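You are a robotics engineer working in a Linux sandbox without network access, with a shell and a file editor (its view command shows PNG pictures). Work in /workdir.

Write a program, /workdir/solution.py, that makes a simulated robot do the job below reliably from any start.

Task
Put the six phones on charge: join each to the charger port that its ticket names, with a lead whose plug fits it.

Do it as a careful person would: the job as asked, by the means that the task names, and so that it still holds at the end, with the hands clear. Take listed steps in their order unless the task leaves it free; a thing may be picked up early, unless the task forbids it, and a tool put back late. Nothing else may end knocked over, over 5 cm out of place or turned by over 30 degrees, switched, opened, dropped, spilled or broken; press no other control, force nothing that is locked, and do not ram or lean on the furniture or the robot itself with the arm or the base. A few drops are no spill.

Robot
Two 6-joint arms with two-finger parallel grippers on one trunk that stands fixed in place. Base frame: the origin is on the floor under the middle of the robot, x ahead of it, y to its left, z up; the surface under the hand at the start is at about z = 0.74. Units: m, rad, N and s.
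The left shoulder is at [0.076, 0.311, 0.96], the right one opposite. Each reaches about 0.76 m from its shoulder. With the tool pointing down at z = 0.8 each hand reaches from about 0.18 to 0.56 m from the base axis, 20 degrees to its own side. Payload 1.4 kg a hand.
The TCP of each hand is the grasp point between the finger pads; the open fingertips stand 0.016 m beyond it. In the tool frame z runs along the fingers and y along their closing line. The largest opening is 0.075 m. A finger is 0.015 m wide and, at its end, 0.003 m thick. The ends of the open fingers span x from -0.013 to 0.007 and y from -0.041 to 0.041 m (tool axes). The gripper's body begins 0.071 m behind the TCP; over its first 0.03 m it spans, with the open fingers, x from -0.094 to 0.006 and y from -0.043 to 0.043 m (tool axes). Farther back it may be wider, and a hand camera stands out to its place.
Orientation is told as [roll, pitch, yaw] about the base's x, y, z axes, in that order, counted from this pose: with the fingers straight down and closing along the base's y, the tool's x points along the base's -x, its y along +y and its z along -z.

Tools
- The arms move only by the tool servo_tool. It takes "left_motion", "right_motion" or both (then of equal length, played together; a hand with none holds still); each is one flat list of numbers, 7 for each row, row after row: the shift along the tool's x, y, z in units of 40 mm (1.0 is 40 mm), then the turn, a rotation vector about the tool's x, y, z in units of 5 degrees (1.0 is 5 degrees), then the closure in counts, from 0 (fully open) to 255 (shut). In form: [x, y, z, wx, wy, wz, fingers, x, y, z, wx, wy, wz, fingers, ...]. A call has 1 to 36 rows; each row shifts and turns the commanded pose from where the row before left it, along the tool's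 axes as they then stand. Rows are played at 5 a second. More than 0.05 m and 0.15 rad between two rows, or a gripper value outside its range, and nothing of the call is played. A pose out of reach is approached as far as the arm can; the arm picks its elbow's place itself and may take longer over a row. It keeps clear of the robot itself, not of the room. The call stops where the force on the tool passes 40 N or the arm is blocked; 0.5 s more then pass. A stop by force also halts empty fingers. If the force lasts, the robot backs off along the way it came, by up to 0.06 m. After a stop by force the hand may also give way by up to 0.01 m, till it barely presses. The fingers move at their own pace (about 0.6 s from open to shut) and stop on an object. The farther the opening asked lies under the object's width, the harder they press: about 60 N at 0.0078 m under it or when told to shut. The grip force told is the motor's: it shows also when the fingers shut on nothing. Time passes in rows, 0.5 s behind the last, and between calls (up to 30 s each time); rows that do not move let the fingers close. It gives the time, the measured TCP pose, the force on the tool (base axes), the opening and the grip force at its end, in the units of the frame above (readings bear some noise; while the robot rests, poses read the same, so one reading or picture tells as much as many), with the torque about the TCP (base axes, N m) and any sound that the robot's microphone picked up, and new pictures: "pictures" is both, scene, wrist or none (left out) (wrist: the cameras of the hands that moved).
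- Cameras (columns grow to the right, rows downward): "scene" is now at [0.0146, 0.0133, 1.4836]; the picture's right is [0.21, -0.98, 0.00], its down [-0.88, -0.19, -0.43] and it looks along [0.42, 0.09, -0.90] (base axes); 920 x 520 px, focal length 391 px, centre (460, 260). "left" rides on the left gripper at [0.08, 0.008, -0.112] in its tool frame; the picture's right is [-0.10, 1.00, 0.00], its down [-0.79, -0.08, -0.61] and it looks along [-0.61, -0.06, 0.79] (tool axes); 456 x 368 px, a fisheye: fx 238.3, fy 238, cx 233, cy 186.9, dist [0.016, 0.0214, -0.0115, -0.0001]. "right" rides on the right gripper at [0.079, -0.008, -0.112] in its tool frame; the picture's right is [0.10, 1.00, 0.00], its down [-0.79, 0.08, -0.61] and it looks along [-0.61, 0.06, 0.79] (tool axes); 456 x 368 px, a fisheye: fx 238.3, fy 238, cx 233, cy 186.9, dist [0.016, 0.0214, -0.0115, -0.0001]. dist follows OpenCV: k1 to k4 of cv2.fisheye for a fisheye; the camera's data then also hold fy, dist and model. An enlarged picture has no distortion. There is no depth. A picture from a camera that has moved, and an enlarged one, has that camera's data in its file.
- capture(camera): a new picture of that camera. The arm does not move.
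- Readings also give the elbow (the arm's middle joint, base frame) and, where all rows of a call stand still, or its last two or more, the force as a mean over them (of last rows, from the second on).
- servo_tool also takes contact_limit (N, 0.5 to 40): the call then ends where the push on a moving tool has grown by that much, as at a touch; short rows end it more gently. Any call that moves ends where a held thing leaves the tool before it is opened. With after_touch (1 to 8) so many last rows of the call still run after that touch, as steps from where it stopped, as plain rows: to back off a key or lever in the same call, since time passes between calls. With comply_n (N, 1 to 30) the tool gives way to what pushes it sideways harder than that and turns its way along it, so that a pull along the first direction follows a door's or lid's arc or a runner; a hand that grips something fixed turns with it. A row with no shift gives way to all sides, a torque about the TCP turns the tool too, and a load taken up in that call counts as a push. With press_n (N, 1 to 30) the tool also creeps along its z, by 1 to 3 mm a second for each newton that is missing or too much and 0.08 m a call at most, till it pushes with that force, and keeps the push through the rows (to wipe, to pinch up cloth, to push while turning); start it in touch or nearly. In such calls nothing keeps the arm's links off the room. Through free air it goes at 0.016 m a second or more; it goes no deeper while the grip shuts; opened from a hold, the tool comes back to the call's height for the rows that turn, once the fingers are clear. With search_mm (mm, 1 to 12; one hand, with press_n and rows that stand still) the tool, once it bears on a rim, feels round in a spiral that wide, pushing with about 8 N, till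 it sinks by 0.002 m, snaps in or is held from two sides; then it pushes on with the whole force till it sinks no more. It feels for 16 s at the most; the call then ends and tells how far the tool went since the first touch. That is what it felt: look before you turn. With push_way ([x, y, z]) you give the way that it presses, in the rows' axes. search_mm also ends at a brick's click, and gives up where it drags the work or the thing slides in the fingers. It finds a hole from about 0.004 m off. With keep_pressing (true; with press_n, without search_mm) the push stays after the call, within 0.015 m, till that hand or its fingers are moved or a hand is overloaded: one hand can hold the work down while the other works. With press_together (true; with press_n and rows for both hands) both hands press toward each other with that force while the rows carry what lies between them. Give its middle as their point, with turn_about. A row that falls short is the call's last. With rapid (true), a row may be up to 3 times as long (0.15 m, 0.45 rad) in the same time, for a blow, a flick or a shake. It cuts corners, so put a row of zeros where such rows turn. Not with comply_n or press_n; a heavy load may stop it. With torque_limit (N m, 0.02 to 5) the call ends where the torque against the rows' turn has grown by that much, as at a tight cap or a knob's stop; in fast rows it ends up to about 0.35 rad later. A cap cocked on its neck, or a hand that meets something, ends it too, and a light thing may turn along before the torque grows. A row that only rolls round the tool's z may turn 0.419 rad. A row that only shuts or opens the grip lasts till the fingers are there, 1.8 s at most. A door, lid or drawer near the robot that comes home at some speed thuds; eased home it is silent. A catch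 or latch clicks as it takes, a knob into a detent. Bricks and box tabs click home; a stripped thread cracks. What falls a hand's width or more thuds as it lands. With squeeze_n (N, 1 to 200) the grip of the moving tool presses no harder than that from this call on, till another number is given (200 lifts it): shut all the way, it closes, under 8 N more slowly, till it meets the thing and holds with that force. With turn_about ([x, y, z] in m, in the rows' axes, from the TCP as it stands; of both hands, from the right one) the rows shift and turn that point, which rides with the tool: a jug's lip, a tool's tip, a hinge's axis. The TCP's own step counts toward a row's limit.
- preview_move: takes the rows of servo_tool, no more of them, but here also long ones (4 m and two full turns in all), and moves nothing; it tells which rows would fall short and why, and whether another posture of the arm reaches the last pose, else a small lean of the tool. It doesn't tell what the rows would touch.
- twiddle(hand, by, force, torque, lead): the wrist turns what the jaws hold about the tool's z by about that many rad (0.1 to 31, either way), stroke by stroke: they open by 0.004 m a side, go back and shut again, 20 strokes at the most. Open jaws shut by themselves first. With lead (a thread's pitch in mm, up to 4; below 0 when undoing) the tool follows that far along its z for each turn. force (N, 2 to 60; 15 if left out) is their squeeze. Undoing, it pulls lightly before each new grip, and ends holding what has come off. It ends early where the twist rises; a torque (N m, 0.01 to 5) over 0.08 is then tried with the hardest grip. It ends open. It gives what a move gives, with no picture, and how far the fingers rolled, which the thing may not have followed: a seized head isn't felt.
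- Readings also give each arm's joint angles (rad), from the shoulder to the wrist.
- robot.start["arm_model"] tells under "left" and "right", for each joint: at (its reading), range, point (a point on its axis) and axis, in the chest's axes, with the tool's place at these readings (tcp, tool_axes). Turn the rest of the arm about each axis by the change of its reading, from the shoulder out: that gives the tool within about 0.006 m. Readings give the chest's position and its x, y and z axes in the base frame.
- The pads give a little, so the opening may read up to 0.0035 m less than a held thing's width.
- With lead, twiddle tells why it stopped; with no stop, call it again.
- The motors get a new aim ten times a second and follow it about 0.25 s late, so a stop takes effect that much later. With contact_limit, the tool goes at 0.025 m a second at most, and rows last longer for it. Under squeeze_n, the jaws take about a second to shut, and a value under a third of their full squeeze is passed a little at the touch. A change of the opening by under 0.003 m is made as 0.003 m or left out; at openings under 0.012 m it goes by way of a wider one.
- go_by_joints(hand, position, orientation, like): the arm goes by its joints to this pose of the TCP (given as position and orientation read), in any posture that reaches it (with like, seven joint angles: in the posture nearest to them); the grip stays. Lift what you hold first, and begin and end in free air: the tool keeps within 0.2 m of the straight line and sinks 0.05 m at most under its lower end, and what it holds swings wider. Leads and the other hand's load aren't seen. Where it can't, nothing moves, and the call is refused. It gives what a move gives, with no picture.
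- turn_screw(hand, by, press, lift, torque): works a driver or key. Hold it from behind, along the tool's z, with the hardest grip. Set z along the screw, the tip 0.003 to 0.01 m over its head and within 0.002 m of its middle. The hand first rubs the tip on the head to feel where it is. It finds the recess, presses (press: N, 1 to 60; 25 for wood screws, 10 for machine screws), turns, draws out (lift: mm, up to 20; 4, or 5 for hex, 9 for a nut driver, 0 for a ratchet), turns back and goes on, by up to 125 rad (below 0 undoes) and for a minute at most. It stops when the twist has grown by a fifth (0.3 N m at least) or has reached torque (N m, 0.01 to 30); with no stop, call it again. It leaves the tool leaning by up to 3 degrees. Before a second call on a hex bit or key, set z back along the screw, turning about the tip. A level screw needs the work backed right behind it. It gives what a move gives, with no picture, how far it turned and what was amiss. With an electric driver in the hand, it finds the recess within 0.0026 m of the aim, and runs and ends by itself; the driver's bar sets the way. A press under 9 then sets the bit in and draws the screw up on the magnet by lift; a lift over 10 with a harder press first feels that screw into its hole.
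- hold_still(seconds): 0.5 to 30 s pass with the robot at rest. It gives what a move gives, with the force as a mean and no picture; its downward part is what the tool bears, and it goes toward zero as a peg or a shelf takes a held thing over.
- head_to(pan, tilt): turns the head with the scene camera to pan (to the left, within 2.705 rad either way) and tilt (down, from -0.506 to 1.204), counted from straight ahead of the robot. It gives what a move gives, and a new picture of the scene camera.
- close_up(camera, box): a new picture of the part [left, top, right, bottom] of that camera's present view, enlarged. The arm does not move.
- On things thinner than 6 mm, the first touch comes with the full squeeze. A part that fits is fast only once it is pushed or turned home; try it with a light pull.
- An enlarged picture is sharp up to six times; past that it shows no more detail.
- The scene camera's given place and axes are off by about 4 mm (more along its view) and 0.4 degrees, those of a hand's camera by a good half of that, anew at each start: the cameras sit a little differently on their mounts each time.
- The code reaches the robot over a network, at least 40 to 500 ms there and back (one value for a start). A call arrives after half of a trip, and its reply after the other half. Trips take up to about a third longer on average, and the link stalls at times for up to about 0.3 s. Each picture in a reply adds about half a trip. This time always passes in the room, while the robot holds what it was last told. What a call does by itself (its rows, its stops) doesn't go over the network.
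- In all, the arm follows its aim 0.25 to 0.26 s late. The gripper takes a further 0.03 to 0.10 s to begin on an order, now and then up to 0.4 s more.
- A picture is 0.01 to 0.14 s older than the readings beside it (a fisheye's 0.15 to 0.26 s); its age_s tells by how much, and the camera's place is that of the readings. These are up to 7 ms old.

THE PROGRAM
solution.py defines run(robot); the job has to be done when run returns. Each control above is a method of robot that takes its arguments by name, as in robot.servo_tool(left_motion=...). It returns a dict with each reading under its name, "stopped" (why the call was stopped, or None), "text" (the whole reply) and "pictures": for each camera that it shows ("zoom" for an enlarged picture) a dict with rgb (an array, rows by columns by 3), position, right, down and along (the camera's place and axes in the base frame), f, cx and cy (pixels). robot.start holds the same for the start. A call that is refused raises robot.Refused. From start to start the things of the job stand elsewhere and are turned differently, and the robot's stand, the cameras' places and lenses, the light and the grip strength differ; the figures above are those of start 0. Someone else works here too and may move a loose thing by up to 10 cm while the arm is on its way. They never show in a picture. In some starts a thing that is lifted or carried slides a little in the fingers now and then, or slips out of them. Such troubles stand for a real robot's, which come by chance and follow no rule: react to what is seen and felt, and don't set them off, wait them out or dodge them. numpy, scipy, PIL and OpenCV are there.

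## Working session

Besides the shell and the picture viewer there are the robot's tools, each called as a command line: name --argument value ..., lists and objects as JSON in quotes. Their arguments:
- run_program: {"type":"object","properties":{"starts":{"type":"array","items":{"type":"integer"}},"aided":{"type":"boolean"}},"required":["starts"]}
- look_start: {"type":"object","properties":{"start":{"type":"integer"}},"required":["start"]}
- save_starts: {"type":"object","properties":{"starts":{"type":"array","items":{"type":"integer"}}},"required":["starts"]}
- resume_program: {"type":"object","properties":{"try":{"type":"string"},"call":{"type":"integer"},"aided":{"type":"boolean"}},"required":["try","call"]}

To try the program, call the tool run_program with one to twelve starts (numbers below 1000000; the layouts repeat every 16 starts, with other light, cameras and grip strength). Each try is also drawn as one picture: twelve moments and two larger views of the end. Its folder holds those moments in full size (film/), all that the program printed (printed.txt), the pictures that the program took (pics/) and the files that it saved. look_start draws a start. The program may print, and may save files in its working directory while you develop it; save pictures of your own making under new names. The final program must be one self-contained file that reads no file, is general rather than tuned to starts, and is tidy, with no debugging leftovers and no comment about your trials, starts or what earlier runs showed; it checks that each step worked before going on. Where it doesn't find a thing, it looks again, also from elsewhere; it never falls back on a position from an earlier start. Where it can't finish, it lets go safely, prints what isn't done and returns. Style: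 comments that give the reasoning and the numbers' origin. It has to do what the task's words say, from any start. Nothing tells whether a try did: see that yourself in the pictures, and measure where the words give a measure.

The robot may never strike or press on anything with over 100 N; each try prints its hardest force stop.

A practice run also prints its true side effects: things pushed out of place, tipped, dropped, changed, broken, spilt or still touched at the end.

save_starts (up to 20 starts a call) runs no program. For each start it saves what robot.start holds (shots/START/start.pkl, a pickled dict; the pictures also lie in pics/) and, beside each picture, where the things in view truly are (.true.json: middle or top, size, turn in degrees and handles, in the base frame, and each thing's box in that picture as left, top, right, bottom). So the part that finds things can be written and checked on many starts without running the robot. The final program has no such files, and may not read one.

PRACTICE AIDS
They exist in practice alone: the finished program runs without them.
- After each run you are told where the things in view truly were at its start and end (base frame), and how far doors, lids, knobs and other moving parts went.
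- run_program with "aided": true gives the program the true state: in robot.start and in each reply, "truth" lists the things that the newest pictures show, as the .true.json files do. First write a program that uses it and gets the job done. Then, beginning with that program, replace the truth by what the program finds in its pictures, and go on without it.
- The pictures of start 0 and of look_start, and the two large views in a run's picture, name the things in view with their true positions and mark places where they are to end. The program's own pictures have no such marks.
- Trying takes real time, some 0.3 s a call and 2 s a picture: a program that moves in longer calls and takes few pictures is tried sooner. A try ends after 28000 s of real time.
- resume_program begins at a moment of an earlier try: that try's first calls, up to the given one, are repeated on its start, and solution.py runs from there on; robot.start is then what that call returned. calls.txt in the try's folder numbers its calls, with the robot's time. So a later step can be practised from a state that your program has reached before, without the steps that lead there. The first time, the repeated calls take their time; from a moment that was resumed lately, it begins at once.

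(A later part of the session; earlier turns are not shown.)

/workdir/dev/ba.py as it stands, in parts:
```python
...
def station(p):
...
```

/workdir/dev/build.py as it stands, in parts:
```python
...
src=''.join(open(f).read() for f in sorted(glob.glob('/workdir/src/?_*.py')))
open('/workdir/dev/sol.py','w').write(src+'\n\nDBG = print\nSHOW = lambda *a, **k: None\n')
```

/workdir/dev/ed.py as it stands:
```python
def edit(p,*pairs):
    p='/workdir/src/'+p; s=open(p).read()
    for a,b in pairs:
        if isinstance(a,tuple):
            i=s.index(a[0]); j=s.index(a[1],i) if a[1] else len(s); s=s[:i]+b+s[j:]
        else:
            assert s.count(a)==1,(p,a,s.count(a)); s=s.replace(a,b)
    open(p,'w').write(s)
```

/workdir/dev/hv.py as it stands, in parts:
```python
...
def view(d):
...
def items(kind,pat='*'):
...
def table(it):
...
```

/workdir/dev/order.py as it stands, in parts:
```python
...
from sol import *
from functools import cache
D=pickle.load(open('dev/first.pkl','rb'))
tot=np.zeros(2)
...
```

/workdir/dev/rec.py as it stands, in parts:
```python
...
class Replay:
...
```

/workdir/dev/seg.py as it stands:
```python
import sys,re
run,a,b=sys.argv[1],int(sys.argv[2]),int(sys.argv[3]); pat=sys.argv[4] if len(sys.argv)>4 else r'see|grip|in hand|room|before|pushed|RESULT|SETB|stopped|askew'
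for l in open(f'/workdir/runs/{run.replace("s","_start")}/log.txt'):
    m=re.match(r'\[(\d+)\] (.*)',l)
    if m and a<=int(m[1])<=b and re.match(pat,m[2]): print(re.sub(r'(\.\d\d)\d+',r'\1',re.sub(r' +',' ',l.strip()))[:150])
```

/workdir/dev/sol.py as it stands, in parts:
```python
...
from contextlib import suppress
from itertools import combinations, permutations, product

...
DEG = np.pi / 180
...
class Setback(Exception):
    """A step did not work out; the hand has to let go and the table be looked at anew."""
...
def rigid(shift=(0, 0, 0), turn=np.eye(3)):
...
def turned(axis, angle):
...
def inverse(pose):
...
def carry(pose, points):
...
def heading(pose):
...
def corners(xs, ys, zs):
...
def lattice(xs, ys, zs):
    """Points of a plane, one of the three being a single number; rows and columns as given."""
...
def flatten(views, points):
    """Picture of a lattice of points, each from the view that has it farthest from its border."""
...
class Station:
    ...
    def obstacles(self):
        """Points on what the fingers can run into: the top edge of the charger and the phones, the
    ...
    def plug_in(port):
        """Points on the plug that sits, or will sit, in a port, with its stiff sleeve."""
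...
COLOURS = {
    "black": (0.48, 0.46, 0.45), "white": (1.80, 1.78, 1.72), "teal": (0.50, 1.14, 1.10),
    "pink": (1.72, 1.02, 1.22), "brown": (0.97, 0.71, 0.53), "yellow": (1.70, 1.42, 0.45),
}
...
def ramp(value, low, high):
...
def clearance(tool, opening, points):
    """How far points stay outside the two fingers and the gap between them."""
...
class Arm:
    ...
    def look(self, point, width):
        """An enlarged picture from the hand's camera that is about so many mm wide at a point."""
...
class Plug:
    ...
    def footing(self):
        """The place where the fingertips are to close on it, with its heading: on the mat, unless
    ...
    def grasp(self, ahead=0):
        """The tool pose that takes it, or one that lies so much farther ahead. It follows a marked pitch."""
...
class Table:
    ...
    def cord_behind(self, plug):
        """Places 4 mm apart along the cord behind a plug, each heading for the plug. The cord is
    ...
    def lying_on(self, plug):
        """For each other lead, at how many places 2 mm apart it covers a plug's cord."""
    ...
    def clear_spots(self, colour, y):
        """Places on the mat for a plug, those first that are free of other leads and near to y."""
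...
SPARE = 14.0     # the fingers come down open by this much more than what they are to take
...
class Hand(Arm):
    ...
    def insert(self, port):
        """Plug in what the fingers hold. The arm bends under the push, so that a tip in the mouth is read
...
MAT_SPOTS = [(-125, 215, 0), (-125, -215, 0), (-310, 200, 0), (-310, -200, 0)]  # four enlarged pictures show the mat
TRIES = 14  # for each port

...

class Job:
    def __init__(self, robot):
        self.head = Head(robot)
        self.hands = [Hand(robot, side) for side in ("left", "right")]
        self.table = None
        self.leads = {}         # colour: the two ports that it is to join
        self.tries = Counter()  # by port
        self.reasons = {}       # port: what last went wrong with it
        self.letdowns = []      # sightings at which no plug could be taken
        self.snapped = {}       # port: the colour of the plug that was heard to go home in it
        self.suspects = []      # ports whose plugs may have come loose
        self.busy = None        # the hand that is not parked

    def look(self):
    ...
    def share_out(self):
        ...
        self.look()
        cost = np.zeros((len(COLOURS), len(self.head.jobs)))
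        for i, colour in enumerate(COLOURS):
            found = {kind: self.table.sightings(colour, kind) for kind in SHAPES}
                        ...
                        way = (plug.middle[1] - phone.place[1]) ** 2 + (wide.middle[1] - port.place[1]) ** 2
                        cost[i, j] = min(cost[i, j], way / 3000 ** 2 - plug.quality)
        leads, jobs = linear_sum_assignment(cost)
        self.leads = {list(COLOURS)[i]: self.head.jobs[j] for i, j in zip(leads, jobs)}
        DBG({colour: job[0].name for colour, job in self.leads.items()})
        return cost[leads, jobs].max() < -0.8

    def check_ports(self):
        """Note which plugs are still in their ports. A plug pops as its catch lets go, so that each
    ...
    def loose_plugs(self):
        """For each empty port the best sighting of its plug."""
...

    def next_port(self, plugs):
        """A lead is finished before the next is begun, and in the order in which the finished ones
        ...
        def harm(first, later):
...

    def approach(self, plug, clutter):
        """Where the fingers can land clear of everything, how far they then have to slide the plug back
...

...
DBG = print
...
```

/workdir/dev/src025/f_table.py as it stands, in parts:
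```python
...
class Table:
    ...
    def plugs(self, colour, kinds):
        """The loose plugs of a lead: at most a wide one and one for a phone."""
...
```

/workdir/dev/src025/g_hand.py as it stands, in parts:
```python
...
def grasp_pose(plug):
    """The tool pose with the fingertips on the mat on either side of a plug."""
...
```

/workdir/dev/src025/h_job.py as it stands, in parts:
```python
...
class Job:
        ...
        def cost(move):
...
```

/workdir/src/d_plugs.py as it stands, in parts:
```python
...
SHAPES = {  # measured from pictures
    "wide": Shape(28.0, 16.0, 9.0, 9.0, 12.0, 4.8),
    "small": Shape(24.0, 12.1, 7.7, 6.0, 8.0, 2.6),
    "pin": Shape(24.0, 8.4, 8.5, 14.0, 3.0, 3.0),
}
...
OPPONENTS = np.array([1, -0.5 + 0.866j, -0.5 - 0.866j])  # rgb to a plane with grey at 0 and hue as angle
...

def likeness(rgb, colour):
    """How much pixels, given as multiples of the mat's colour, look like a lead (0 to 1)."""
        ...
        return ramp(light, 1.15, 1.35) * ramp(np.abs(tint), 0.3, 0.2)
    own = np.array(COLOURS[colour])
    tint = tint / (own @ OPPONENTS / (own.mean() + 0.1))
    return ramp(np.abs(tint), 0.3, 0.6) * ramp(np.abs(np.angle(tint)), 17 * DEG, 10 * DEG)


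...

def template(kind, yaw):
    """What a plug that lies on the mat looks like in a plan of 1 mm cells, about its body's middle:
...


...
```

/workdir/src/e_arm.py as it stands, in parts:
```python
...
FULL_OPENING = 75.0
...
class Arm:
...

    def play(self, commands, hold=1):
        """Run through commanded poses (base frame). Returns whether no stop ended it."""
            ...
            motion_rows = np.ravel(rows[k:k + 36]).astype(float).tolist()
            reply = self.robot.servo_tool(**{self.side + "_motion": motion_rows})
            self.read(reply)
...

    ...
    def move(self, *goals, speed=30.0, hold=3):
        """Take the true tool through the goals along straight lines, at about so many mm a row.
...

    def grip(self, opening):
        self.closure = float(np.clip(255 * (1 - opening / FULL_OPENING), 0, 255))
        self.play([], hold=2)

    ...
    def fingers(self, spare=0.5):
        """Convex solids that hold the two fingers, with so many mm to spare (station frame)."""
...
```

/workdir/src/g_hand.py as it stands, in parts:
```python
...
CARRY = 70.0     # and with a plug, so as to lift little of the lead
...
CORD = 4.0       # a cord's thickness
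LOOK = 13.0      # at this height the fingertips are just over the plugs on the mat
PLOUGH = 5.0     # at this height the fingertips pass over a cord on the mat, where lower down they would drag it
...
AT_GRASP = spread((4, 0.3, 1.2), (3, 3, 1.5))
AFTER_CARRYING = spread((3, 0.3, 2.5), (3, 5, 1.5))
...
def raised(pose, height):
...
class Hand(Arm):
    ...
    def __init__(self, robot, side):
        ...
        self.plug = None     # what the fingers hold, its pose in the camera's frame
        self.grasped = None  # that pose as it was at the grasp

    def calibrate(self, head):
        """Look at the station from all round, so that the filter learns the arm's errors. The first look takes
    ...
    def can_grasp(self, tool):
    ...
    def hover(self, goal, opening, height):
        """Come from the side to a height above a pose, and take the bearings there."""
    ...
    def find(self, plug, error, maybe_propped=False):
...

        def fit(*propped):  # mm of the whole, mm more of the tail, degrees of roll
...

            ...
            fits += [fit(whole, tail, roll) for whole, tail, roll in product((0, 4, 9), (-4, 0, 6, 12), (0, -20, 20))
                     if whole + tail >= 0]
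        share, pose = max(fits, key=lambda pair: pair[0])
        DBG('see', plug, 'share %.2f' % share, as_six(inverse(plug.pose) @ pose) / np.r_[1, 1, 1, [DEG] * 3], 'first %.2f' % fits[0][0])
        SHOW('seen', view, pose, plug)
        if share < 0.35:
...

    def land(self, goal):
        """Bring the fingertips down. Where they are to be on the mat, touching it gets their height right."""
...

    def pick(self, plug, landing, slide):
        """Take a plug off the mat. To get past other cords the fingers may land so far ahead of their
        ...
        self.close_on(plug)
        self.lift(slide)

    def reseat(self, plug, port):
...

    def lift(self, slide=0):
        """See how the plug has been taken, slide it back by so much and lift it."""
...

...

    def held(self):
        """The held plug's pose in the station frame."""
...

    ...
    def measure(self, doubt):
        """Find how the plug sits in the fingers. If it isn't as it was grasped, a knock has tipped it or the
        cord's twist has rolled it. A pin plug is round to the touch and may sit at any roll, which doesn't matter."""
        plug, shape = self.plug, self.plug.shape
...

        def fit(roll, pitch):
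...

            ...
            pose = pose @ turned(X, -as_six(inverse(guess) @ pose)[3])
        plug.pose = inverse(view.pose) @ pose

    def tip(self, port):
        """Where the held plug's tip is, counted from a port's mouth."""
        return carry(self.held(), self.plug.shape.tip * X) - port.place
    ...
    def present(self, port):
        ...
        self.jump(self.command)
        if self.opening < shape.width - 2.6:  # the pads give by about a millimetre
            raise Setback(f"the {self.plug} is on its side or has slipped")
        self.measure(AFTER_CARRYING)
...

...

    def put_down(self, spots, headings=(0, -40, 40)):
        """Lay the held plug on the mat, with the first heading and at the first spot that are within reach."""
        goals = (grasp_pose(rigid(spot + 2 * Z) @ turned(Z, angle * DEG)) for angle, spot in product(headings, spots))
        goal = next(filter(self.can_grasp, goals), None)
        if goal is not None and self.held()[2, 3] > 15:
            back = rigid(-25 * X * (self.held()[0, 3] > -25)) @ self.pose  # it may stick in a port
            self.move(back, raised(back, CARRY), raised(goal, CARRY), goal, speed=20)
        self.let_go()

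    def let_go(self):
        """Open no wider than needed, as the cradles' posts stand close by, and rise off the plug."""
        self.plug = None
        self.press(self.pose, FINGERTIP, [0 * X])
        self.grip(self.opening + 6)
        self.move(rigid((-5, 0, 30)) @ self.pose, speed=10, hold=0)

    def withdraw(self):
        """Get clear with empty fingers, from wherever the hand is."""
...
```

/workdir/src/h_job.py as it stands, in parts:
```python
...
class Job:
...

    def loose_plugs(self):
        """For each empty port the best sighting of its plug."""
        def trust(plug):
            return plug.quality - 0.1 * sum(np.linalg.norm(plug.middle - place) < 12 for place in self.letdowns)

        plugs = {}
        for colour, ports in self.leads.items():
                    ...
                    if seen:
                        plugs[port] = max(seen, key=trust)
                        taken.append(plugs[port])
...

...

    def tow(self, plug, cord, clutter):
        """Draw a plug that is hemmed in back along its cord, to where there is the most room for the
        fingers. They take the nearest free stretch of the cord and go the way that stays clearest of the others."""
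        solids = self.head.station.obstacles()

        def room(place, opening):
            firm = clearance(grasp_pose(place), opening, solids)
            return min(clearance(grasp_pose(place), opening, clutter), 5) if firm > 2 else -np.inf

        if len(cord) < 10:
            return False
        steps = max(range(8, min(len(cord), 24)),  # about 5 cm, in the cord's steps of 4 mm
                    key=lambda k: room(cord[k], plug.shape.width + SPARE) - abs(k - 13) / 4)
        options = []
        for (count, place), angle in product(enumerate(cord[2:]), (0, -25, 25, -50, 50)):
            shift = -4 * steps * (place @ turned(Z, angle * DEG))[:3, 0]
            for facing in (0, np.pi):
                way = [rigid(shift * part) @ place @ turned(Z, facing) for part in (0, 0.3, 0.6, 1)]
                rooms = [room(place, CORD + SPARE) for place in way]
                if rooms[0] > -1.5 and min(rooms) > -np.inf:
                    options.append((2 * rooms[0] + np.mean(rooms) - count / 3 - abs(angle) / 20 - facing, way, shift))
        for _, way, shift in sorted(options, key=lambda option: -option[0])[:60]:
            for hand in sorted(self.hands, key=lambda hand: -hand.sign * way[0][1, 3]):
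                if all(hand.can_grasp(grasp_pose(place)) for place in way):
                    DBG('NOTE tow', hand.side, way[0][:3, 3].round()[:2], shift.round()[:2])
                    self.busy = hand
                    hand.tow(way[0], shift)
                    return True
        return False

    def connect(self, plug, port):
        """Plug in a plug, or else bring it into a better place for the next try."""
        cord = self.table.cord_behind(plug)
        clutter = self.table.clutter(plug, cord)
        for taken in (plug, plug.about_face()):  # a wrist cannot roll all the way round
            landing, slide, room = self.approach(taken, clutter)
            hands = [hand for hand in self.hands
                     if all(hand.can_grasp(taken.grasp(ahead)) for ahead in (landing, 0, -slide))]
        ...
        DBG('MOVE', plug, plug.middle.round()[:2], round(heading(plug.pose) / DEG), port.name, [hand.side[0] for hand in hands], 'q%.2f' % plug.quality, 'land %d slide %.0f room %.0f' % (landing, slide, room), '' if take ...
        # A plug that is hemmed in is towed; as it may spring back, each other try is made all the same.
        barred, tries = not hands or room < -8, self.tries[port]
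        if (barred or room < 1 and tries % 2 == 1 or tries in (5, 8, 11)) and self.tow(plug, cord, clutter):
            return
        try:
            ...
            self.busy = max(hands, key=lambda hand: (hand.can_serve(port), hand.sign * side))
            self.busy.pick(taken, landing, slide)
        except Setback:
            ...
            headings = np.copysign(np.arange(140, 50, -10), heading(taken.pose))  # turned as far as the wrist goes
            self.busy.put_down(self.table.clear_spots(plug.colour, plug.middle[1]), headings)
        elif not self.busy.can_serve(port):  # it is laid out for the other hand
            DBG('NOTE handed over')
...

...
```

View /workdir/v/a.png

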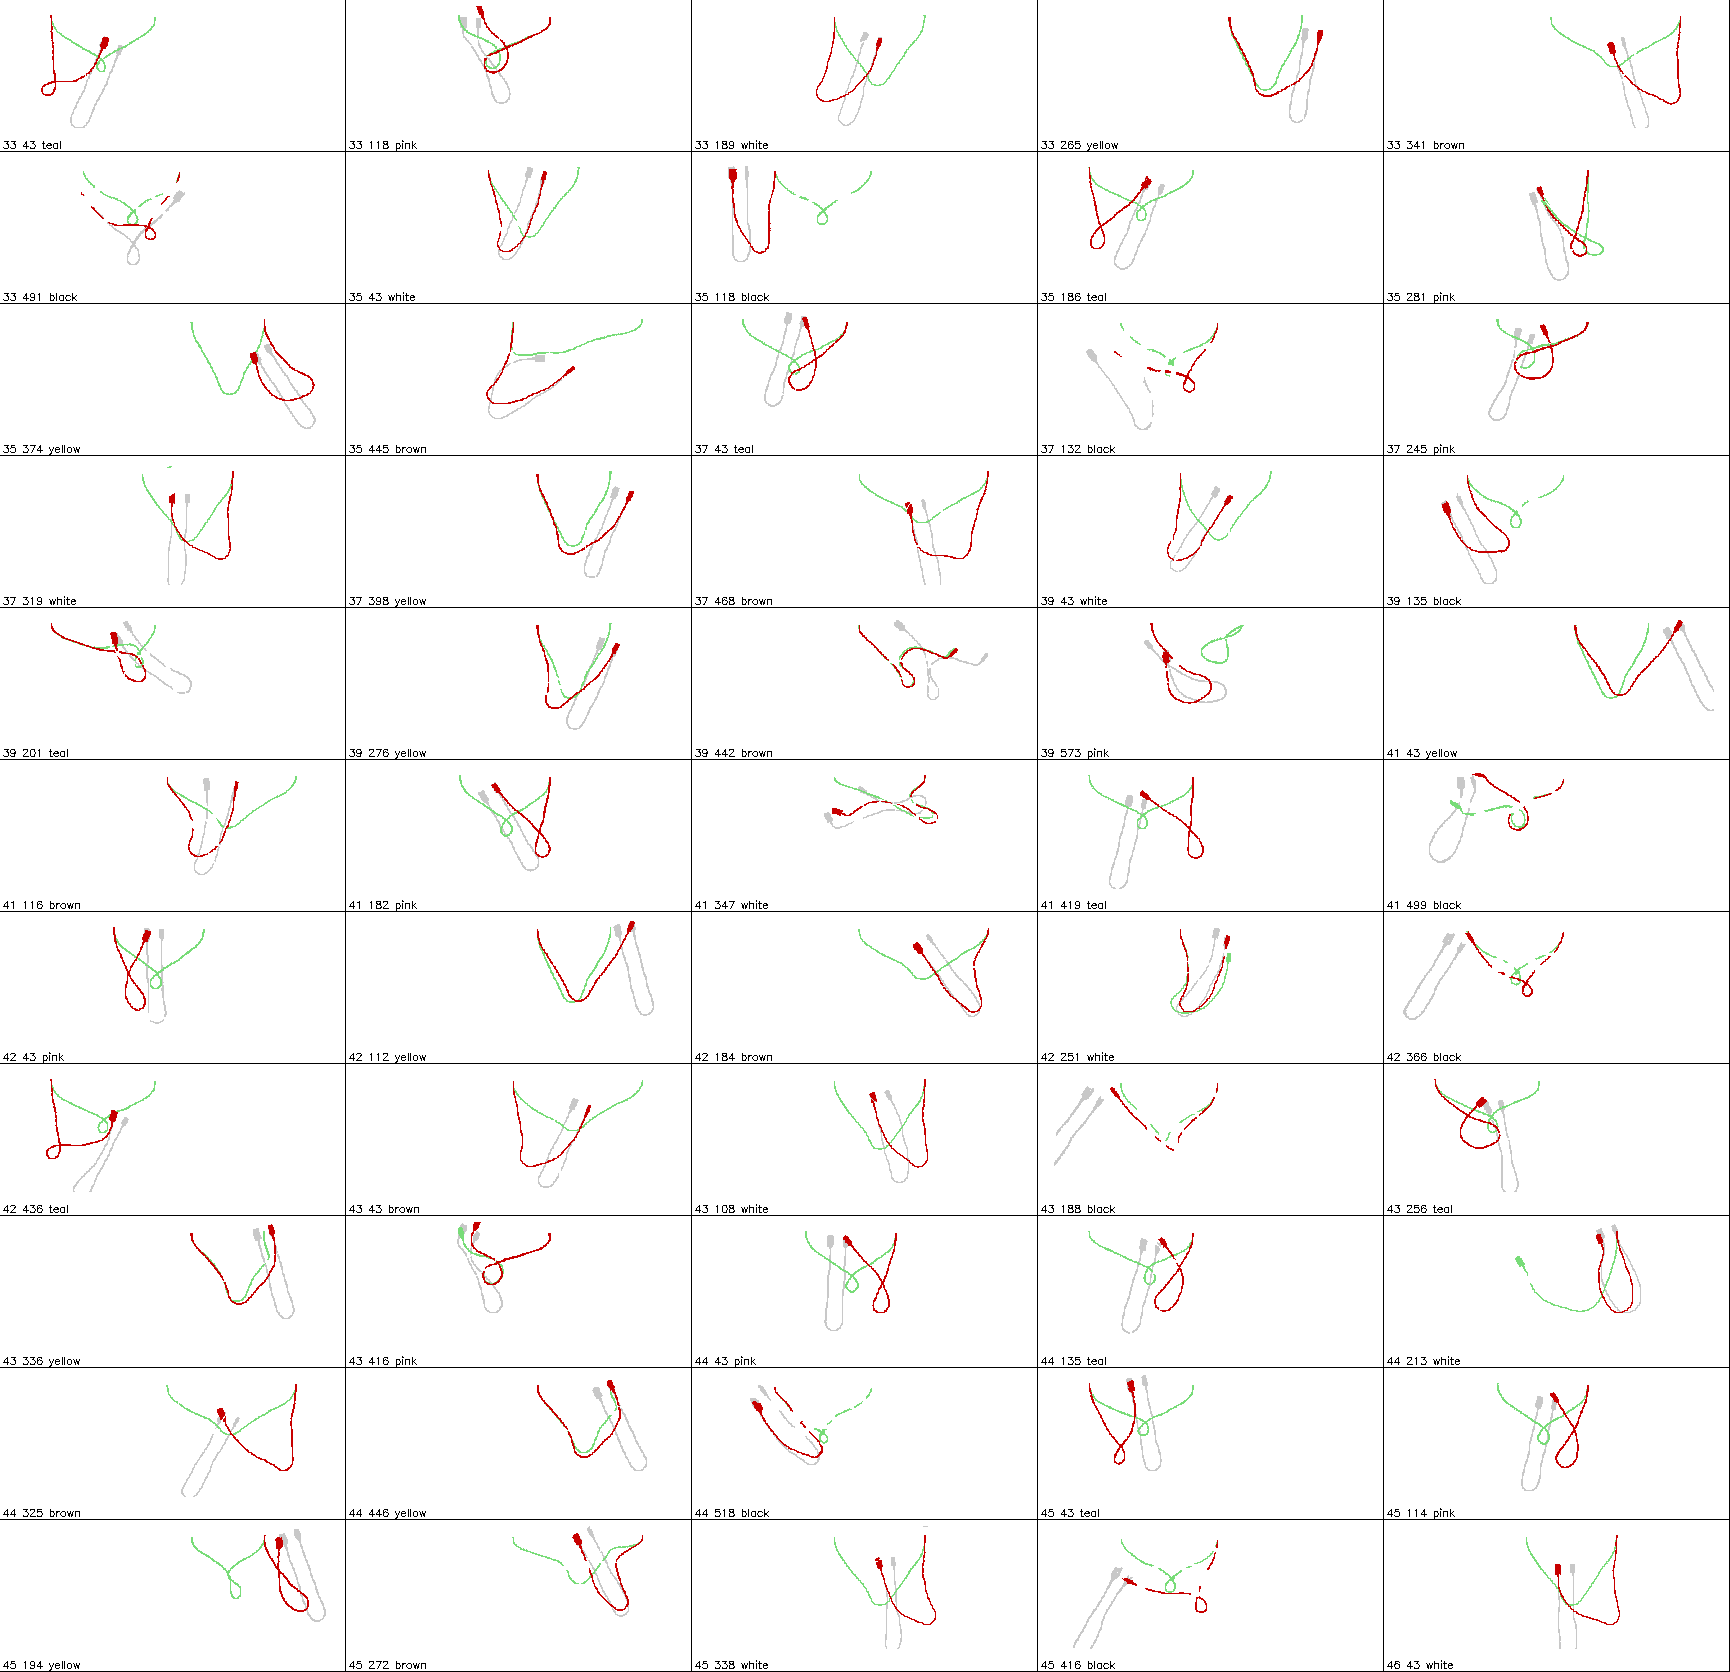

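```bash
cd /workdir; cp -r src src_035; cat > /tmp/e1.py <<'E'
import sys; sys.path.insert(0,'/workdir/dev')
from ed import edit
edit('a_geom.py',('from itertools import combinations, permutations, product','from functools import cache\nfrom itertools import product'))
edit('h_job.py',
(('TRIES = 14','class Job:'),'''TRIES = 20   # for each port
LEG = 235.0  # a lead between two ports forms a V with legs of this length, from 40 mm before each port
LOOP = 60.0  # and they are shorter by this much where its ends have changed sides, which throws a loop


def leg(port, bend_y, length):
    """Points about 1 mm apart along a cord that hangs from a port and runs to a bend on the mat."""
    out, aside = port.place - 40 * X, bend_y - port.place[1]
    bend = out + (-np.sqrt(max(length ** 2 - aside ** 2, 0)), aside, 0)
    return np.vstack([np.linspace(port.place, out, 40), np.linspace(out, bend, int(length))])


def cover(points, plug):
    """How much cords, given by a point for each mm, are in the way at a plug: 1 for one that
    lies across it, and more for one that lies along it, as the fingers cannot get past that."""
    x, y, _ = (carry(inverse(plug.footing()), points)).T
    return np.exp(-((x - 4) / 40) ** 2 - (y / 25) ** 2).sum() / 44


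'''),
('''        self.tries = Counter()  # by port
''','''        self.looped = {}        # colour: whether its ends have to change sides for that
        self.tries = Counter()  # by port
'''),
('''        cost = np.zeros((len(COLOURS), len(self.head.jobs)))
''','''        cost, sides = np.zeros((2, len(COLOURS), len(self.head.jobs)))
'''),
('''                        cost[i, j] = min(cost[i, j], way / 3000 ** 2 - plug.quality)
''','''                        if way / 3000 ** 2 - plug.quality < cost[i, j]:
                            cost[i, j] = way / 3000 ** 2 - plug.quality
                            sides[i, j] = (plug.middle - wide.middle)[1] * (phone.place - port.place)[1]
'''),
('''        DBG({colour: job[0].name for''','''        self.looped = {list(COLOURS)[i]: sides[i, j] < 0 for i, j in zip(leads, jobs)}
        DBG({colour: job[0].name for'''),
(('    def next_port(','    def approach('),'''    def course(self, colour, loose, plugs):
        """Where a lead will lie when all but its loose ends are in. With one end in, the cord
        runs straight back from the port, as far as the other plug lets its bend come along."""
        ends = self.leads[colour]
        if all((port in loose) == (port in plugs) for port in ends):
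            return self.table.cords[colour]
        if loose:
            (free,), (fast,) = loose, set(ends) - loose
            y = plugs[free].middle[1]
            return leg(fast, y + np.clip(fast.place[1] - y, -150, 150), LEG)
        middle = np.mean([port.place[1] for port in ends])
        return np.vstack([leg(port, middle, LEG - LOOP * self.looped[colour]) for port in ends])

    def next_port(self, plugs):
        """The first step of the order in which the plugs are least hemmed in when their turn comes."""
        solids = {port: self.head.station.plug_in(port) for port in plugs}
        above = {port: {other for other in plugs if other is not port
                        and clearance(plug.grasp(), plug.shape.width + SPARE, solids[other]) < 3}
                 for port, plug in plugs.items()}
        on_top = {port: self.table.lying_on(plug) for port, plug in plugs.items()}

        @cache
        def effect(colour, loose, port):
            """How much a lead with these ends loose covers a port's plug, and what else speaks against taking it."""
            plug, points = plugs[port], self.course(colour, loose, plugs)
            if colour != plug.colour:  # leads that lie on its cord get dragged along; half done ones get plaited
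                return cover(points, plug), 0.6 * len(loose) * ramp(on_top[port][colour], 0, 3) + 0.1 * (len(loose) == 1)
            if points is self.table.cords[colour]:
                return 0, 0
            return cover(points, plug), 0.5 * ramp(plug.middle[0], -80, -30)  # the second plug creeps forward

        def trouble(port, todo):
            """Plugs near the station count most, as there is least room, and none at all under another plug."""
            covered, other = map(sum, zip(*(effect(colour, todo & set(ends), port) for colour, ends in self.leads.items())))
            near = ramp(plugs[port].middle[0], -110, -50)
            return covered * (1 + covered) / 2 * (1 + near) + other + 10 * bool(above[port] - todo)

        @cache
        def least(todo):
            return min((trouble(port, todo) + least(todo - {port}) for port in todo), default=0)

        todo, turn = frozenset(plugs), min(self.tries[port] // 6 for port in plugs)  # after six tries the others go first
        DBG('plan %.1f' % least(todo))
        return min((port for port in plugs if self.tries[port] // 6 == turn),
                   key=lambda port: trouble(port, todo) + least(todo - {port}) + 0.01 * trouble(port, todo))

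'''))
E
python3 /tmp/e1.py; python3 dev/build.py
cat > dev/st.py <<'E'
"""Load a saved job state into the current module."""
import sys,pickle; sys.path.insert(0,'/workdir/dev')
import sol, numpy as np
def load(name,robot=None):
    class U(pickle.Unpickler):
        def find_class(s,m,n): return super().find_class('sol' if m=='old' else m,n)
        def persistent_load(s,i): return robot if i=='robot' else None
    job=U(open(f'/workdir/dev/states/{name}.pkl','rb')).load()
    if not hasattr(job,'looped'): job.looped={c:ends[0].place[1]>0 for c,ends in job.leads.items()}
    return job
def seen(name):
    """The job with the table as the next look showed it."""
    import rec
    run,n=name.split('_'); R=rec.Replay('/workdir/runs/'+run.replace('s','_start')); R.n=int(n)
    job=load(name,R); job.look(); job.check_ports(); return job
E
cat > /tmp/t1.py <<'E'
import sys,glob,time; sys.path.insert(0,'/workdir/dev')
import st,sol,numpy as np
sol.DBG=lambda *a:None; sol.SHOW=lambda *a:None
import inspect
for s in (33,35,37,39,41,42,43,44,45,46,47,56):
    n=min(int(f.split('_')[-1][:-4]) for f in glob.glob(f'dev/states/035s{s}_[0-9]*.pkl'))
    job=st.seen(f'035s{s}_{n}'); plugs=job.loose_plugs(); out={}
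    def prof(frame,ev,arg):
        if ev=='return' and frame.f_code.co_name=='next_port': out.update(frame.f_locals)
    t=time.time(); job.next_port(plugs); t=time.time()-t
    sys.setprofile(prof); job.next_port(plugs); sys.setprofile(None)
    todo=frozenset(plugs); txt=''
    while todo:
        p=min(todo,key=lambda p:1.01*out['trouble'](p,todo)+out['least'](todo-{p})); c=out['trouble'](p,todo)
        txt+=' '+plugs[p].colour[:3]+plugs[p].kind[0].upper()+('(%.1f)'%c if c>.45 else ''); todo-={p}
    print(s%16,'%.1fs %.1f'%(t,out['least'](frozenset(plugs))),txt)
E
python3 /tmp/t1.py; python3 dev/plans.py 3 035s{33,35,37,39,41,42,43,44,45,46,47,56}:50; python3 -c "
import cv2; im=cv2.imread('v/a.png'); cv2.imwrite('v/a.png',cv2.resize(im,None,fx=.66,fy=.66,interpolation=cv2.INTER_AREA))"
```

```text
1 0.4s 4.2  whiS pinW whiW(0.5) pinS(0.6) yelW yelS teaS blaP(0.7) teaW blaW(0.7) broW(0.5) broP(0.5)
3 0.4s 4.6  teaW blaP teaS whiS pinS(0.6) pinW(0.9) broW whiW(1.2) blaW(0.6) yelW yelS broP(0.7)
5 0.4s 3.7  teaS(0.8) pinS whiW broW whiS pinW(0.6) teaW(0.6) yelW yelS broP blaW blaP
7 0.4s 8.1  whiS(0.8) whiW(0.8) yelS broP(0.7) yelW(1.2) broW(0.7) teaW pinW(0.5) pinS(1.3) blaW blaP teaS(1.6)
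9 0.4s 4.7  pinS whiW(0.9) broW(0.8) whiS(0.8) pinW yelS yelW broP(0.9) teaS blaW teaW blaP
10 0.4s 5.3  whiS pinS pinW whiW(0.5) blaW teaS blaP teaW(0.8) yelW yelS(0.5) broP(1.4) broW(1.4)
11 0.4s 3.7  broW whiS whiW(1.3) broP yelW yelS(0.6) pinW pinS(0.8) teaW blaW teaS blaP
12 0.4s 5.0  pinW teaS pinS blaP(0.7) teaW(0.5) blaW(1.2) whiW broW(0.5) whiS(0.6) broP yelW yelS(0.5)
13 0.4s 6.3  teaS pinW teaW(0.6) whiW pinS yelS broP broW(0.6) whiS(1.8) yelW(1.9) blaW blaP
14 0.4s 3.2  pinW whiW whiS pinS yelS broP yelW(0.5) broW(0.5) teaW blaW(0.5) teaS(0.8) blaP
15 0.4s 3.7  whiS pinS(0.7) whiW pinW broW yelW broP yelS blaW teaW teaS blaP(1.3)
8 0.4s 3.5  pinS whiW broW whiS pinW yelW yelS(0.6) broP(0.8) teaW blaP teaS blaW(0.6)
```

View /workdir/v/a.png

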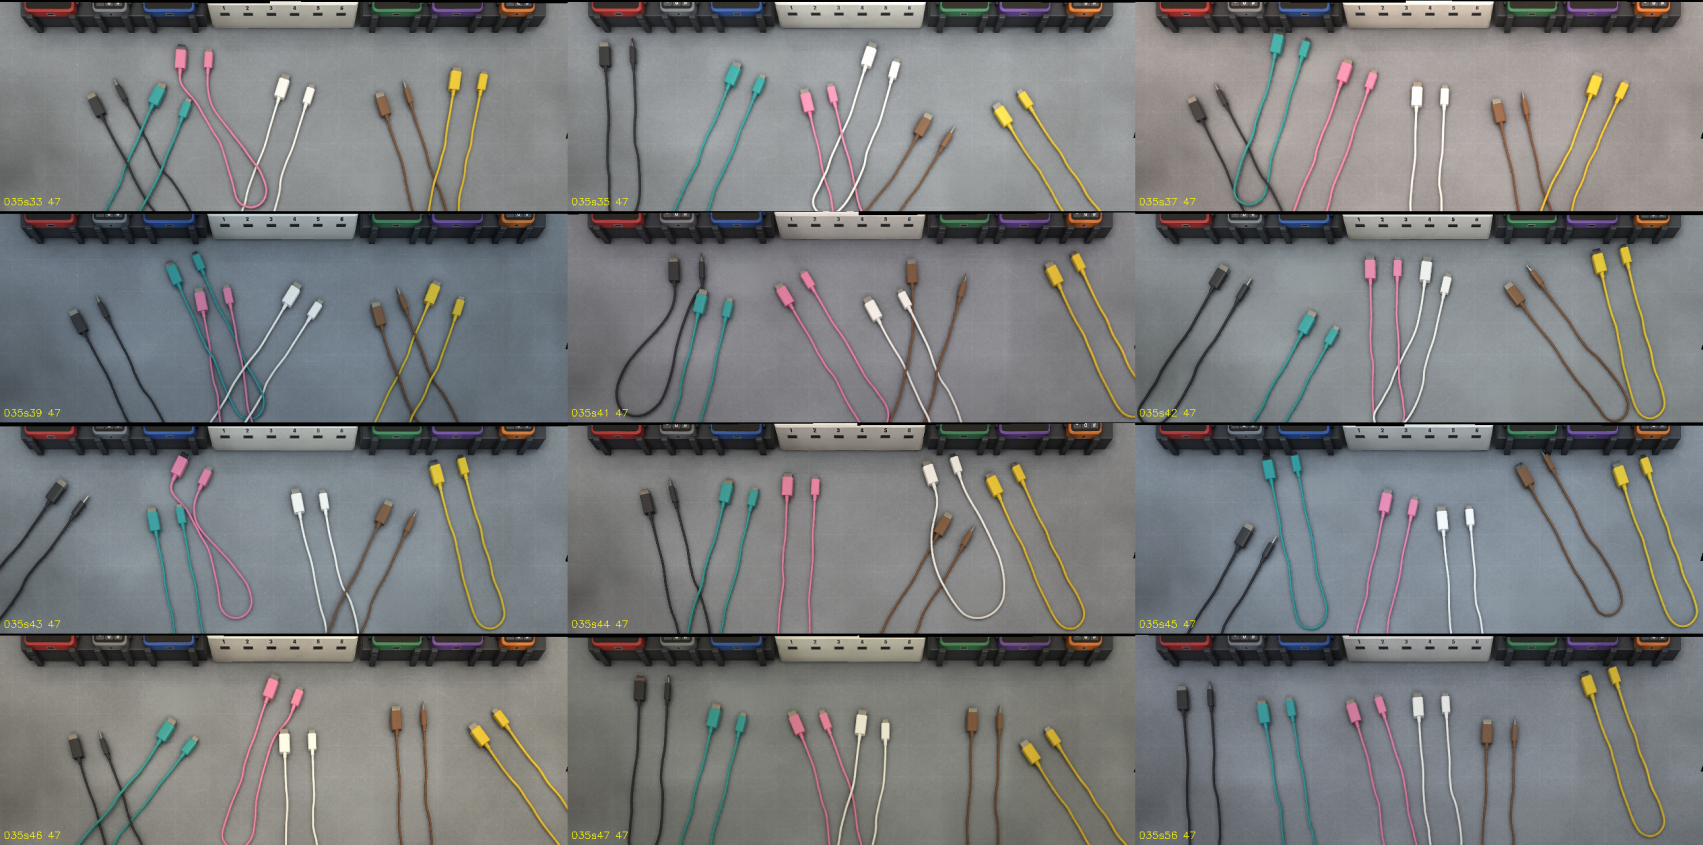

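```bash
cd /workdir; python3 dev/seg.py 035s37 172 188 '.' | cut -c1-170 | grep -v locate; python3 dev/seg.py 035s44 361 382 'MOVE|heard|grip|hand' | cut -c1-170; python3 dev/seg.py 035s39 600 620 'MOVE|heard|grip|hand' | cut -c1-170; grep -n . runs/035_start37/calls.txt | sed -n 182,187p | cut -c1-150
```

```text
[172] at charger port 2 teal wide plug 1.00 x -0.2 a -7.8
[172] at phone 1 from the left teal small plug 1.00 x 0.0 a 5.8
[172] at charger port 4 black wide plug 0.97 x 0.3 a -0.3
[172] ontop {'black': {'teal': 3}, 'pink': {'black': 2, 'teal': 1}, 'brown': {'yellow': 3}}
[172] MOVE black pin plug [-123. 259.] 53 phone 2 from the left ['l'] q1.41 land 0 slide 38 room -2
[176] see black pin plug share 0.86 [ 0.68 -0.61 -1.17 -2.96 1.93 -0.74] first 0.86
[178] see black pin plug share 0.81 [ 0.83 0.85 -0.3 0.48 -0.09 0.2 ] first 0.81
[181] down [ 1.63 0.31 0.86 -0.1 0.27 0. ] z -1.57
[182] grip 7.0
[183] in hand share 0.39 [-0.81 -0.07 0.03 50.86 0.77 -0.06] first 0.36
[185] heard pop
[188] in hand share 0.62 [ -0.68 0.29 0.39 -13.78 -2.27 -0.64] first 0.55
[188] room 10.20 tilt 30.83 roll 0.44
[361] MOVE brown wide plug [-116. -135.] 22 charger port 3 ['r'] q1.35 land -39 slide 54 room 7
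[373] grip 15.0
[377] heard pop
[608] heard snap
[618] MOVE pink wide plug [-122. 127.] 5 charger port 6 ['l', 'r'] q1.30 land 12 slide 15 room 4
182:182 276.2 s servo_tool
183:183 276.4 s close_up
184:184 278.8 s servo_tool
185:185 280.6 s servo_tool
186:186 284.2 s servo_tool
187:187 285.1 s go_by_joints
```

```bash
cd /workdir; cat > /tmp/e2.py <<'E'
import sys; sys.path.insert(0,'/workdir/dev')
from ed import edit
edit('d_plugs.py',('''def template(kind, yaw):''','''def strange_area(view, mat, colour, face, hidden):
    """How many square mm of a plug's face, given by its corners, show a patch of another lead's colour."""
    rgb = cv2.GaussianBlur(view.rgb, (0, 0), 2) / mat
    shown, light = view.cover([face]) > view.cover(hidden), rgb.mean(2)
    tint = rgb @ OPPONENTS / (light + 0.1)
    if not shown.any():
        return 0.0
    if colour in ("black", "white"):
        strange = (np.abs(tint) > 0.25) | (light > 1 if colour == "black" else light < 0.3)
    else:
        tint = tint / own_tint(colour)
        strange = (tint.real < 0.35 * np.median(tint.real[shown])) | (np.abs(tint.imag) > 0.2 + 0.3 * tint.real)
    scale = view.f / np.linalg.norm(face.mean(0) - view.pose[:3, 3])
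    disc = cv2.getStructuringElement(cv2.MORPH_ELLIPSE, (int(1.5 * scale) | 1,) * 2)  # takes out glints and fringes
    return cv2.morphologyEx((strange & shown).astype(np.uint8), cv2.MORPH_OPEN, disc).sum() / scale ** 2


def template(kind, yaw):'''),
('''def likeness(rgb, colour):''','''def own_tint(colour):
    return np.dot(COLOURS[colour], OPPONENTS) / (np.mean(COLOURS[colour]) + 0.1)


def likeness(rgb, colour):'''),
('''    own = np.array(COLOURS[colour])
    tint = tint / (own @ OPPONENTS / (own.mean() + 0.1))
''','''    tint = tint / own_tint(colour)
'''))
edit('e_arm.py',
('def play(self, commands, hold=1):','def play(self, commands, hold=1, **options):'),
('''self.robot.servo_tool(**{self.side + "_motion": motion_rows})''','''self.robot.servo_tool(**{self.side + "_motion": motion_rows}, **options)'''),
('''    def grip(self, opening):
        self.closure = float(np.clip(255 * (1 - opening / FULL_OPENING), 0, 255))
        self.play([], hold=2)''','''    def grip(self, opening, force=200):
        """Set the fingers, and limit their squeeze to so many N from now on; 200 stands for no limit."""
        self.closure = float(np.clip(255 * (1 - opening / FULL_OPENING), 0, 255))
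        self.play([], hold=2, squeeze_n=force)'''))
edit('g_hand.py',
('''                     if whole + tail >= 0]
''','''                     if whole + tail >= 0]
            if max(share for share, _ in fits) < 0.55 and plug.kind != "pin":  # it may have rolled on its side
                fits += [fit(whole, tail, roll) for whole, tail, roll in product((3, 8), (0, 6), (-50, 50, 90))]
'''),
('''    def pick(self, plug, landing, slide):''','''    def pick(self, plug, landing, slide, wary):'''),
('''        self.lift(slide)
''','''        self.lift(slide, wary)
'''),
(('    def lift(self, slide=0):','    def held(self):'),'''    def on_its_side(self):
        return self.opening < self.plug.shape.width - 2.6  # the pads give by about a millimetre

    def lift(self, slide, wary):
        """See how the plug has been taken, slide it back by so much and lift it. A cord that is caught
        on it would be pulled out of its port, so a wary hand rather lets the plug go again."""
        def check(view, front):
            shape = self.plug.shape
            top = corners((-0.72 * shape.length, front), np.array([-1, 1]) * (shape.width / 2 - 0.7), [shape.height / 2])
            area = strange_area(view, self.mat, self.plug.colour, carry(self.held(), top), self.fingers())
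            DBG('strange %.1f' % area)
            if wary and area > 8 and not self.on_its_side():  # a cord shows as 12 square mm or more, shade as up to 5
                reason = f"a cord is caught on the {self.plug}"
                self.move(pose, speed=10, hold=0)
                self.let_go()
                raise Setback(reason)

        pose = self.pose
        check(self.measure(AT_GRASP), -0.35 * self.plug.shape.length)  # between the fingers
        self.grasped = self.plug.pose
        pose = rigid(2 * Z - slide * np.cross(pose[:3, 1], Z)) @ pose
        self.move(*[rigid((PLOUGH - 2) * Z) @ pose] * bool(slide), rigid(16 * Z) @ pose, speed=12)
        check(self.measure(AFTER_CARRYING), 1)
        self.move(raised(pose, CARRY), speed=20, hold=0)

    def tow(self, footing, shift):
        """Take a cord at a place and draw it along the mat, so that its plug trails after it."""
        goal = grasp_pose(footing)
        self.hover(goal, CORD + SPARE, 52)
        self.move(rigid(LOOK * Z) @ goal)
        self.land(goal)
        self.grip(0, force=2)  # so light that the cord slips through before it pulls a plug out of its port
        DBG('NOTE tow grip', self.opening)
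        pose = rigid(PLOUGH * Z) @ self.pose
        self.move(pose, rigid(shift) @ pose, speed=10)
        self.grip(CORD + SPARE)

'''),
('''        """Find how the plug sits in the fingers. If it isn't as it was grasped, a knock has tipped it or the
        cord's twist has rolled it. A pin plug is round to the touch and may sit at any roll, which doesn't matter."""''',
'''        """Find how the plug sits in the fingers, and return the picture. A knock may have tipped it or the cord's
        twist rolled it. A pin plug is round to the touch and may sit at any roll, which doesn't matter."""'''),
('''        plug.pose = inverse(view.pose) @ pose

''','''        plug.pose = inverse(view.pose) @ pose
        return view

'''),
('''        if self.opening < shape.width - 2.6:  # the pads give by about a millimetre
''','''        if self.on_its_side():
'''),
(('    def put_down(','    def let_go('),'''    def put_down(self, spots, headings=(0, -40, 40)):
        """Lay the held plug on the mat, with the first heading and at the first spot that are within reach.
        It is brought in from behind, so that its cord trails straight and doesn't swing it round again.
        A plug that is on its side is leant over till it falls flat, to the left and the right by turns."""
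        self.leaning *= -1
        lean = self.on_its_side() * self.leaning
        for run_up, angle, spot in product((80, 0), headings, spots):
            footing = rigid(spot + (2 + 3 * abs(lean)) * Z) @ turned(Z, angle * DEG)
            goal = grasp_pose(footing @ turned(X, 30 * DEG * lean))
            behind = rigid(np.copysign(run_up, -np.cos(angle * DEG) if abs(angle) < 1 else -1) * footing[:3, 0]) @ goal
            if self.held()[2, 3] > 12 and self.can_grasp(goal) and self.can_grasp(behind):
                back = rigid(-25 * X * (self.held()[0, 3] > -25)) @ self.pose  # it may stick in a port
                self.move(back, raised(back, CARRY), raised(behind, CARRY), raised(behind, 35), raised(goal, 35), goal, speed=20)
                break
        self.let_go()

'''),
('''        self.grasped = None  # that pose as it was at the grasp
''','''        self.grasped = None  # that pose as it was at the grasp
        self.leaning = 1     # the side to which a plug was last leant over
'''))
edit('g_hand.py',
('''    def put_down(self, spots, headings=(0, -40, 40)):
        """Lay the held plug on the mat, with the first heading and at the first spot that are within reach.
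        It is brought in from behind, so that its cord trails straight and doesn't swing it round again.
''','''    def put_down(self, spots, headings=(0, -40, 40), run_up=0):
        """Lay the held plug on the mat, with the first heading and at the first spot that are within reach.
        A run-up along that heading makes its cord trail straight, so that it doesn't swing the plug round again.
'''),
('for run_up, angle, spot in product((80, 0), headings, spots):','for way, angle, spot in product((run_up, 0), headings, spots):'),
("rigid(np.copysign(run_up, -np.cos(angle * DEG) if abs(angle) < 1 else -1) * footing[:3, 0]) @ goal","rigid(-way * footing[:3, 0]) @ goal"))
edit('h_job.py',
(('    def tow(self, plug','    def connect('),'''    def tow(self, plug, cord, clutter):
        """Draw a plug that is hemmed in back by its cord, to where there is room for the fingers. They take
        the nearest free stretch of the cord and go a way that stays clear of the others."""
        solids = self.head.station.obstacles()
        clutter = clutter[np.linalg.norm(clutter - plug.middle, axis=1) < 320]

        def room(place, opening):
            firm = clearance(grasp_pose(place), opening, solids)
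            return min(clearance(grasp_pose(place), opening, clutter), 5) if firm > 2 else -np.inf

        def outcome(start, end):
            """What the plug's new place is worth; it ends in line with its old one and the fingers."""
            old = plug.footing()[:3, 3]
            along = (old - end) * (1, 1, 0) / np.linalg.norm(old - end)
            place = rigid(end + along * np.linalg.norm(old - start)) @ turned(Z, np.arctan2(along[1], along[0]))
            free = np.mean([room(place @ rigid(aside * Y), plug.shape.width + SPARE) for aside in (-6, 0, 6)])
            return 1.5 * max(free, -8) - max(abs(heading(place)) / DEG - 50, 0) / 8

        options = []
        for (count, place), facing in product(enumerate(cord[2:]), (0, np.pi)):
            taking = room(place @ turned(Z, facing), CORD + SPARE)
            for angle, length in product(range(-75, 76, 25), (45, 75)) if taking > -1.5 else ():
                shift = -length * (place @ turned(Z, angle * DEG))[:3, 0]
                way = [rigid(shift * part) @ place @ turned(Z, facing) for part in (0, 0.3, 0.6, 1)]
                passing = np.mean([room(step, CORD + SPARE) for step in way[1:]])
                worth = 2 * taking + passing + outcome(way[0][:3, 3], way[-1][:3, 3])
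                options.append((worth - count / 3 - abs(angle) / 25 - length / 30 - facing, way, shift))
        for worth, way, shift in sorted(options, key=lambda option: -option[0])[:150]:
            for hand in sorted(self.hands, key=lambda hand: -hand.sign * way[0][1, 3]):
                if worth > -np.inf and all(hand.can_grasp(grasp_pose(place)) for place in way):
                    DBG('NOTE tow', hand.side, way[0][:3, 3].round()[:2], shift.round()[:2], round(worth))
                    self.busy = hand
                    hand.tow(way[0], shift)
                    return True
        return False

'''),
('''        # A plug that is hemmed in is towed; as it may spring back, each other try is made all the same.
        barred, tries = not hands or room < -8, self.tries[port]
        if (barred or room < 1 and tries % 2 == 1 or tries in (5, 8, 11)) and self.tow(plug, cord, clutter):
''','''        # A plug that is hemmed in is towed; as it may spring back, every third try is made all the same.
        barred, tries = not hands or room < -8, self.tries[port]
        if (barred or (room < 1 or self.letdowns_at(plug)) and tries % 3) and self.tow(plug, cord, clutter):
'''),
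('self.busy.pick(taken, landing, slide)','self.busy.pick(taken, landing, slide, wary=tries < 15)'),
('''            self.busy.put_down(self.table.clear_spots(plug.colour, plug.middle[1]), headings)
''','''            bend = np.mean([end.place[1] for end in self.leads[plug.colour]])  # where its cord comes from
            self.busy.put_down(self.table.clear_spots(plug.colour, bend), headings, run_up=-80)
'''),
('''    def loose_plugs(self):
        """For each empty port the best sighting of its plug."""
        def trust(plug):
            return plug.quality - 0.1 * sum(np.linalg.norm(plug.middle - place) < 12 for place in self.letdowns)

''','''    def letdowns_at(self, plug):
        return sum(np.linalg.norm(plug.middle - place) < 12 for place in self.letdowns)

    def loose_plugs(self):
        """For each empty port the best sighting of its plug."""
'''),
('plugs[port] = max(seen, key=trust)','plugs[port] = max(seen, key=lambda plug: plug.quality - 0.1 * self.letdowns_at(plug))'))
E
python3 /tmp/e2.py; python3 dev/build.py
cat > /tmp/t2.py <<'E'
import sys,pickle,glob; sys.path.insert(0,'/workdir/dev')
import numpy as np, old, sol
H=[h for f in sorted(glob.glob('dev/held_*.pkl')) for h in pickle.load(open(f,'rb'))]
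for first in (True,False):
    out=[]
    for h in H:
        if bool(h['first'])!=first: continue
        sh=sol.SHAPES[h['kind']]; v=h['view']; v.rgb=v.rgb.astype(np.float32)
        top=sol.corners((-0.72*sh.length,-.35*sh.length if first else 1),np.array([-1,1])*(sh.width/2-.7),[sh.height/2])
        out.append((round(sol.strange_area(v,h['mat'],h['colour'],sol.carry(h['pose'],top),h['fingers']),1),h['run'][-2:],h['n'],h['colour'],h['kind']))
    print(len(out),[(float(a),*b) for a,*b in sorted(out,reverse=True)[:12]])
E
python3 /tmp/t2.py
cat > /tmp/t3.py <<'E'
import sys,glob,time; sys.path.insert(0,'/workdir/dev')
import st,sol,numpy as np,cv2
sol.SHOW=lambda *a:None; sol.DBG=lambda *a:None
ims=[]
for name,pn in (('035s37_116','phone 2'),('035s37_168','phone 2'),('035s41_256','phone 4'),('035s41_651','port 3'),('035s39_476',None),('035s37_548','phone 1')):
    job=st.seen(name); plugs=job.loose_plugs()
    port=next(p for p in plugs if pn in p.name) if pn else job.next_port(plugs); plug=plugs[port]
    got=[]
    for h in job.hands: h.tow=lambda f,s: got.append((f,s))
    cord=job.table.cord_behind(plug); t=time.time(); job.tow(plug,cord,job.table.clutter(plug,cord)); print(name,plug,len(cord),'%.1fs'%(time.time()-t),bool(got))
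    im=sol.flatten(job.table.views,sol.lattice(np.arange(-300.0,20),np.arange(-460.0,460),5))[::-1,::-1,::-1].astype(np.uint8).copy()
    px=lambda p:(int(459-p[1]),int(19-p[0]))
    cv2.circle(im,px(plug.middle),4,(0,0,255),1)
    for f,s in got: cv2.arrowedLine(im,px(f[:3,3]),px(f[:3,3]+s),(0,0,255),2)
    c=int(np.clip(459-plug.middle[1],220,700)); ims.append(im[:,c-220:c+220])
cv2.imwrite('v/a.png',np.vstack([np.hstack(ims[:3]),np.hstack(ims[3:])]))
E
python3 /tmp/t3.py
```

```text
166 [(47.6, '41', 339, 'white', 'wide'), (22.4, '39', 545, 'black', 'wide'), (18.8, '42', 268, 'white', 'wide'), (14.9, '35', 259, 'teal', 'wide'), (13.3, '35', 350, 'pink', 'small'), (11.3, '33', 546, 'black', 'pin'), (10.9, '43', 165, 'white', 'wide'), (9.8, '39', 768, 'brown', 'pin'), (4.3, '37', 183, 'black', 'pin'), (3.2, '43', 313, 'teal', 'wide'), (2.0, '39', 508, 'black', 'wide'), (0.0, '56', 452, 'yellow', 'small')]
166 [(34.8, '39', 550, 'black', 'wide'), (31.0, '35', 263, 'teal', 'wide'), (26.9, '37', 188, 'black', 'pin'), (26.1, '35', 355, 'pink', 'small'), (25.1, '39', 797, 'brown', 'pin'), (24.7, '39', 835, 'brown', 'pin'), (23.5, '39', 815, 'brown', 'pin'), (21.4, '33', 551, 'black', 'pin'), (17.6, '39', 773, 'brown', 'pin'), (16.9, '44', 379, 'brown', 'wide'), (0.0, '56', 456, 'yellow', 'small'), (0.0, '56', 421, 'yellow', 'wide')]
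035s37_116 black pin plug 50 0.6s True
035s37_168 black pin plug 50 0.8s True
035s41_256 white small plug 50 0.5s True
035s41_651 brown wide plug 8 0.0s False
035s39_476 brown pin plug 50 1.1s True
035s37_548 teal small plug 50 1.5s True
```

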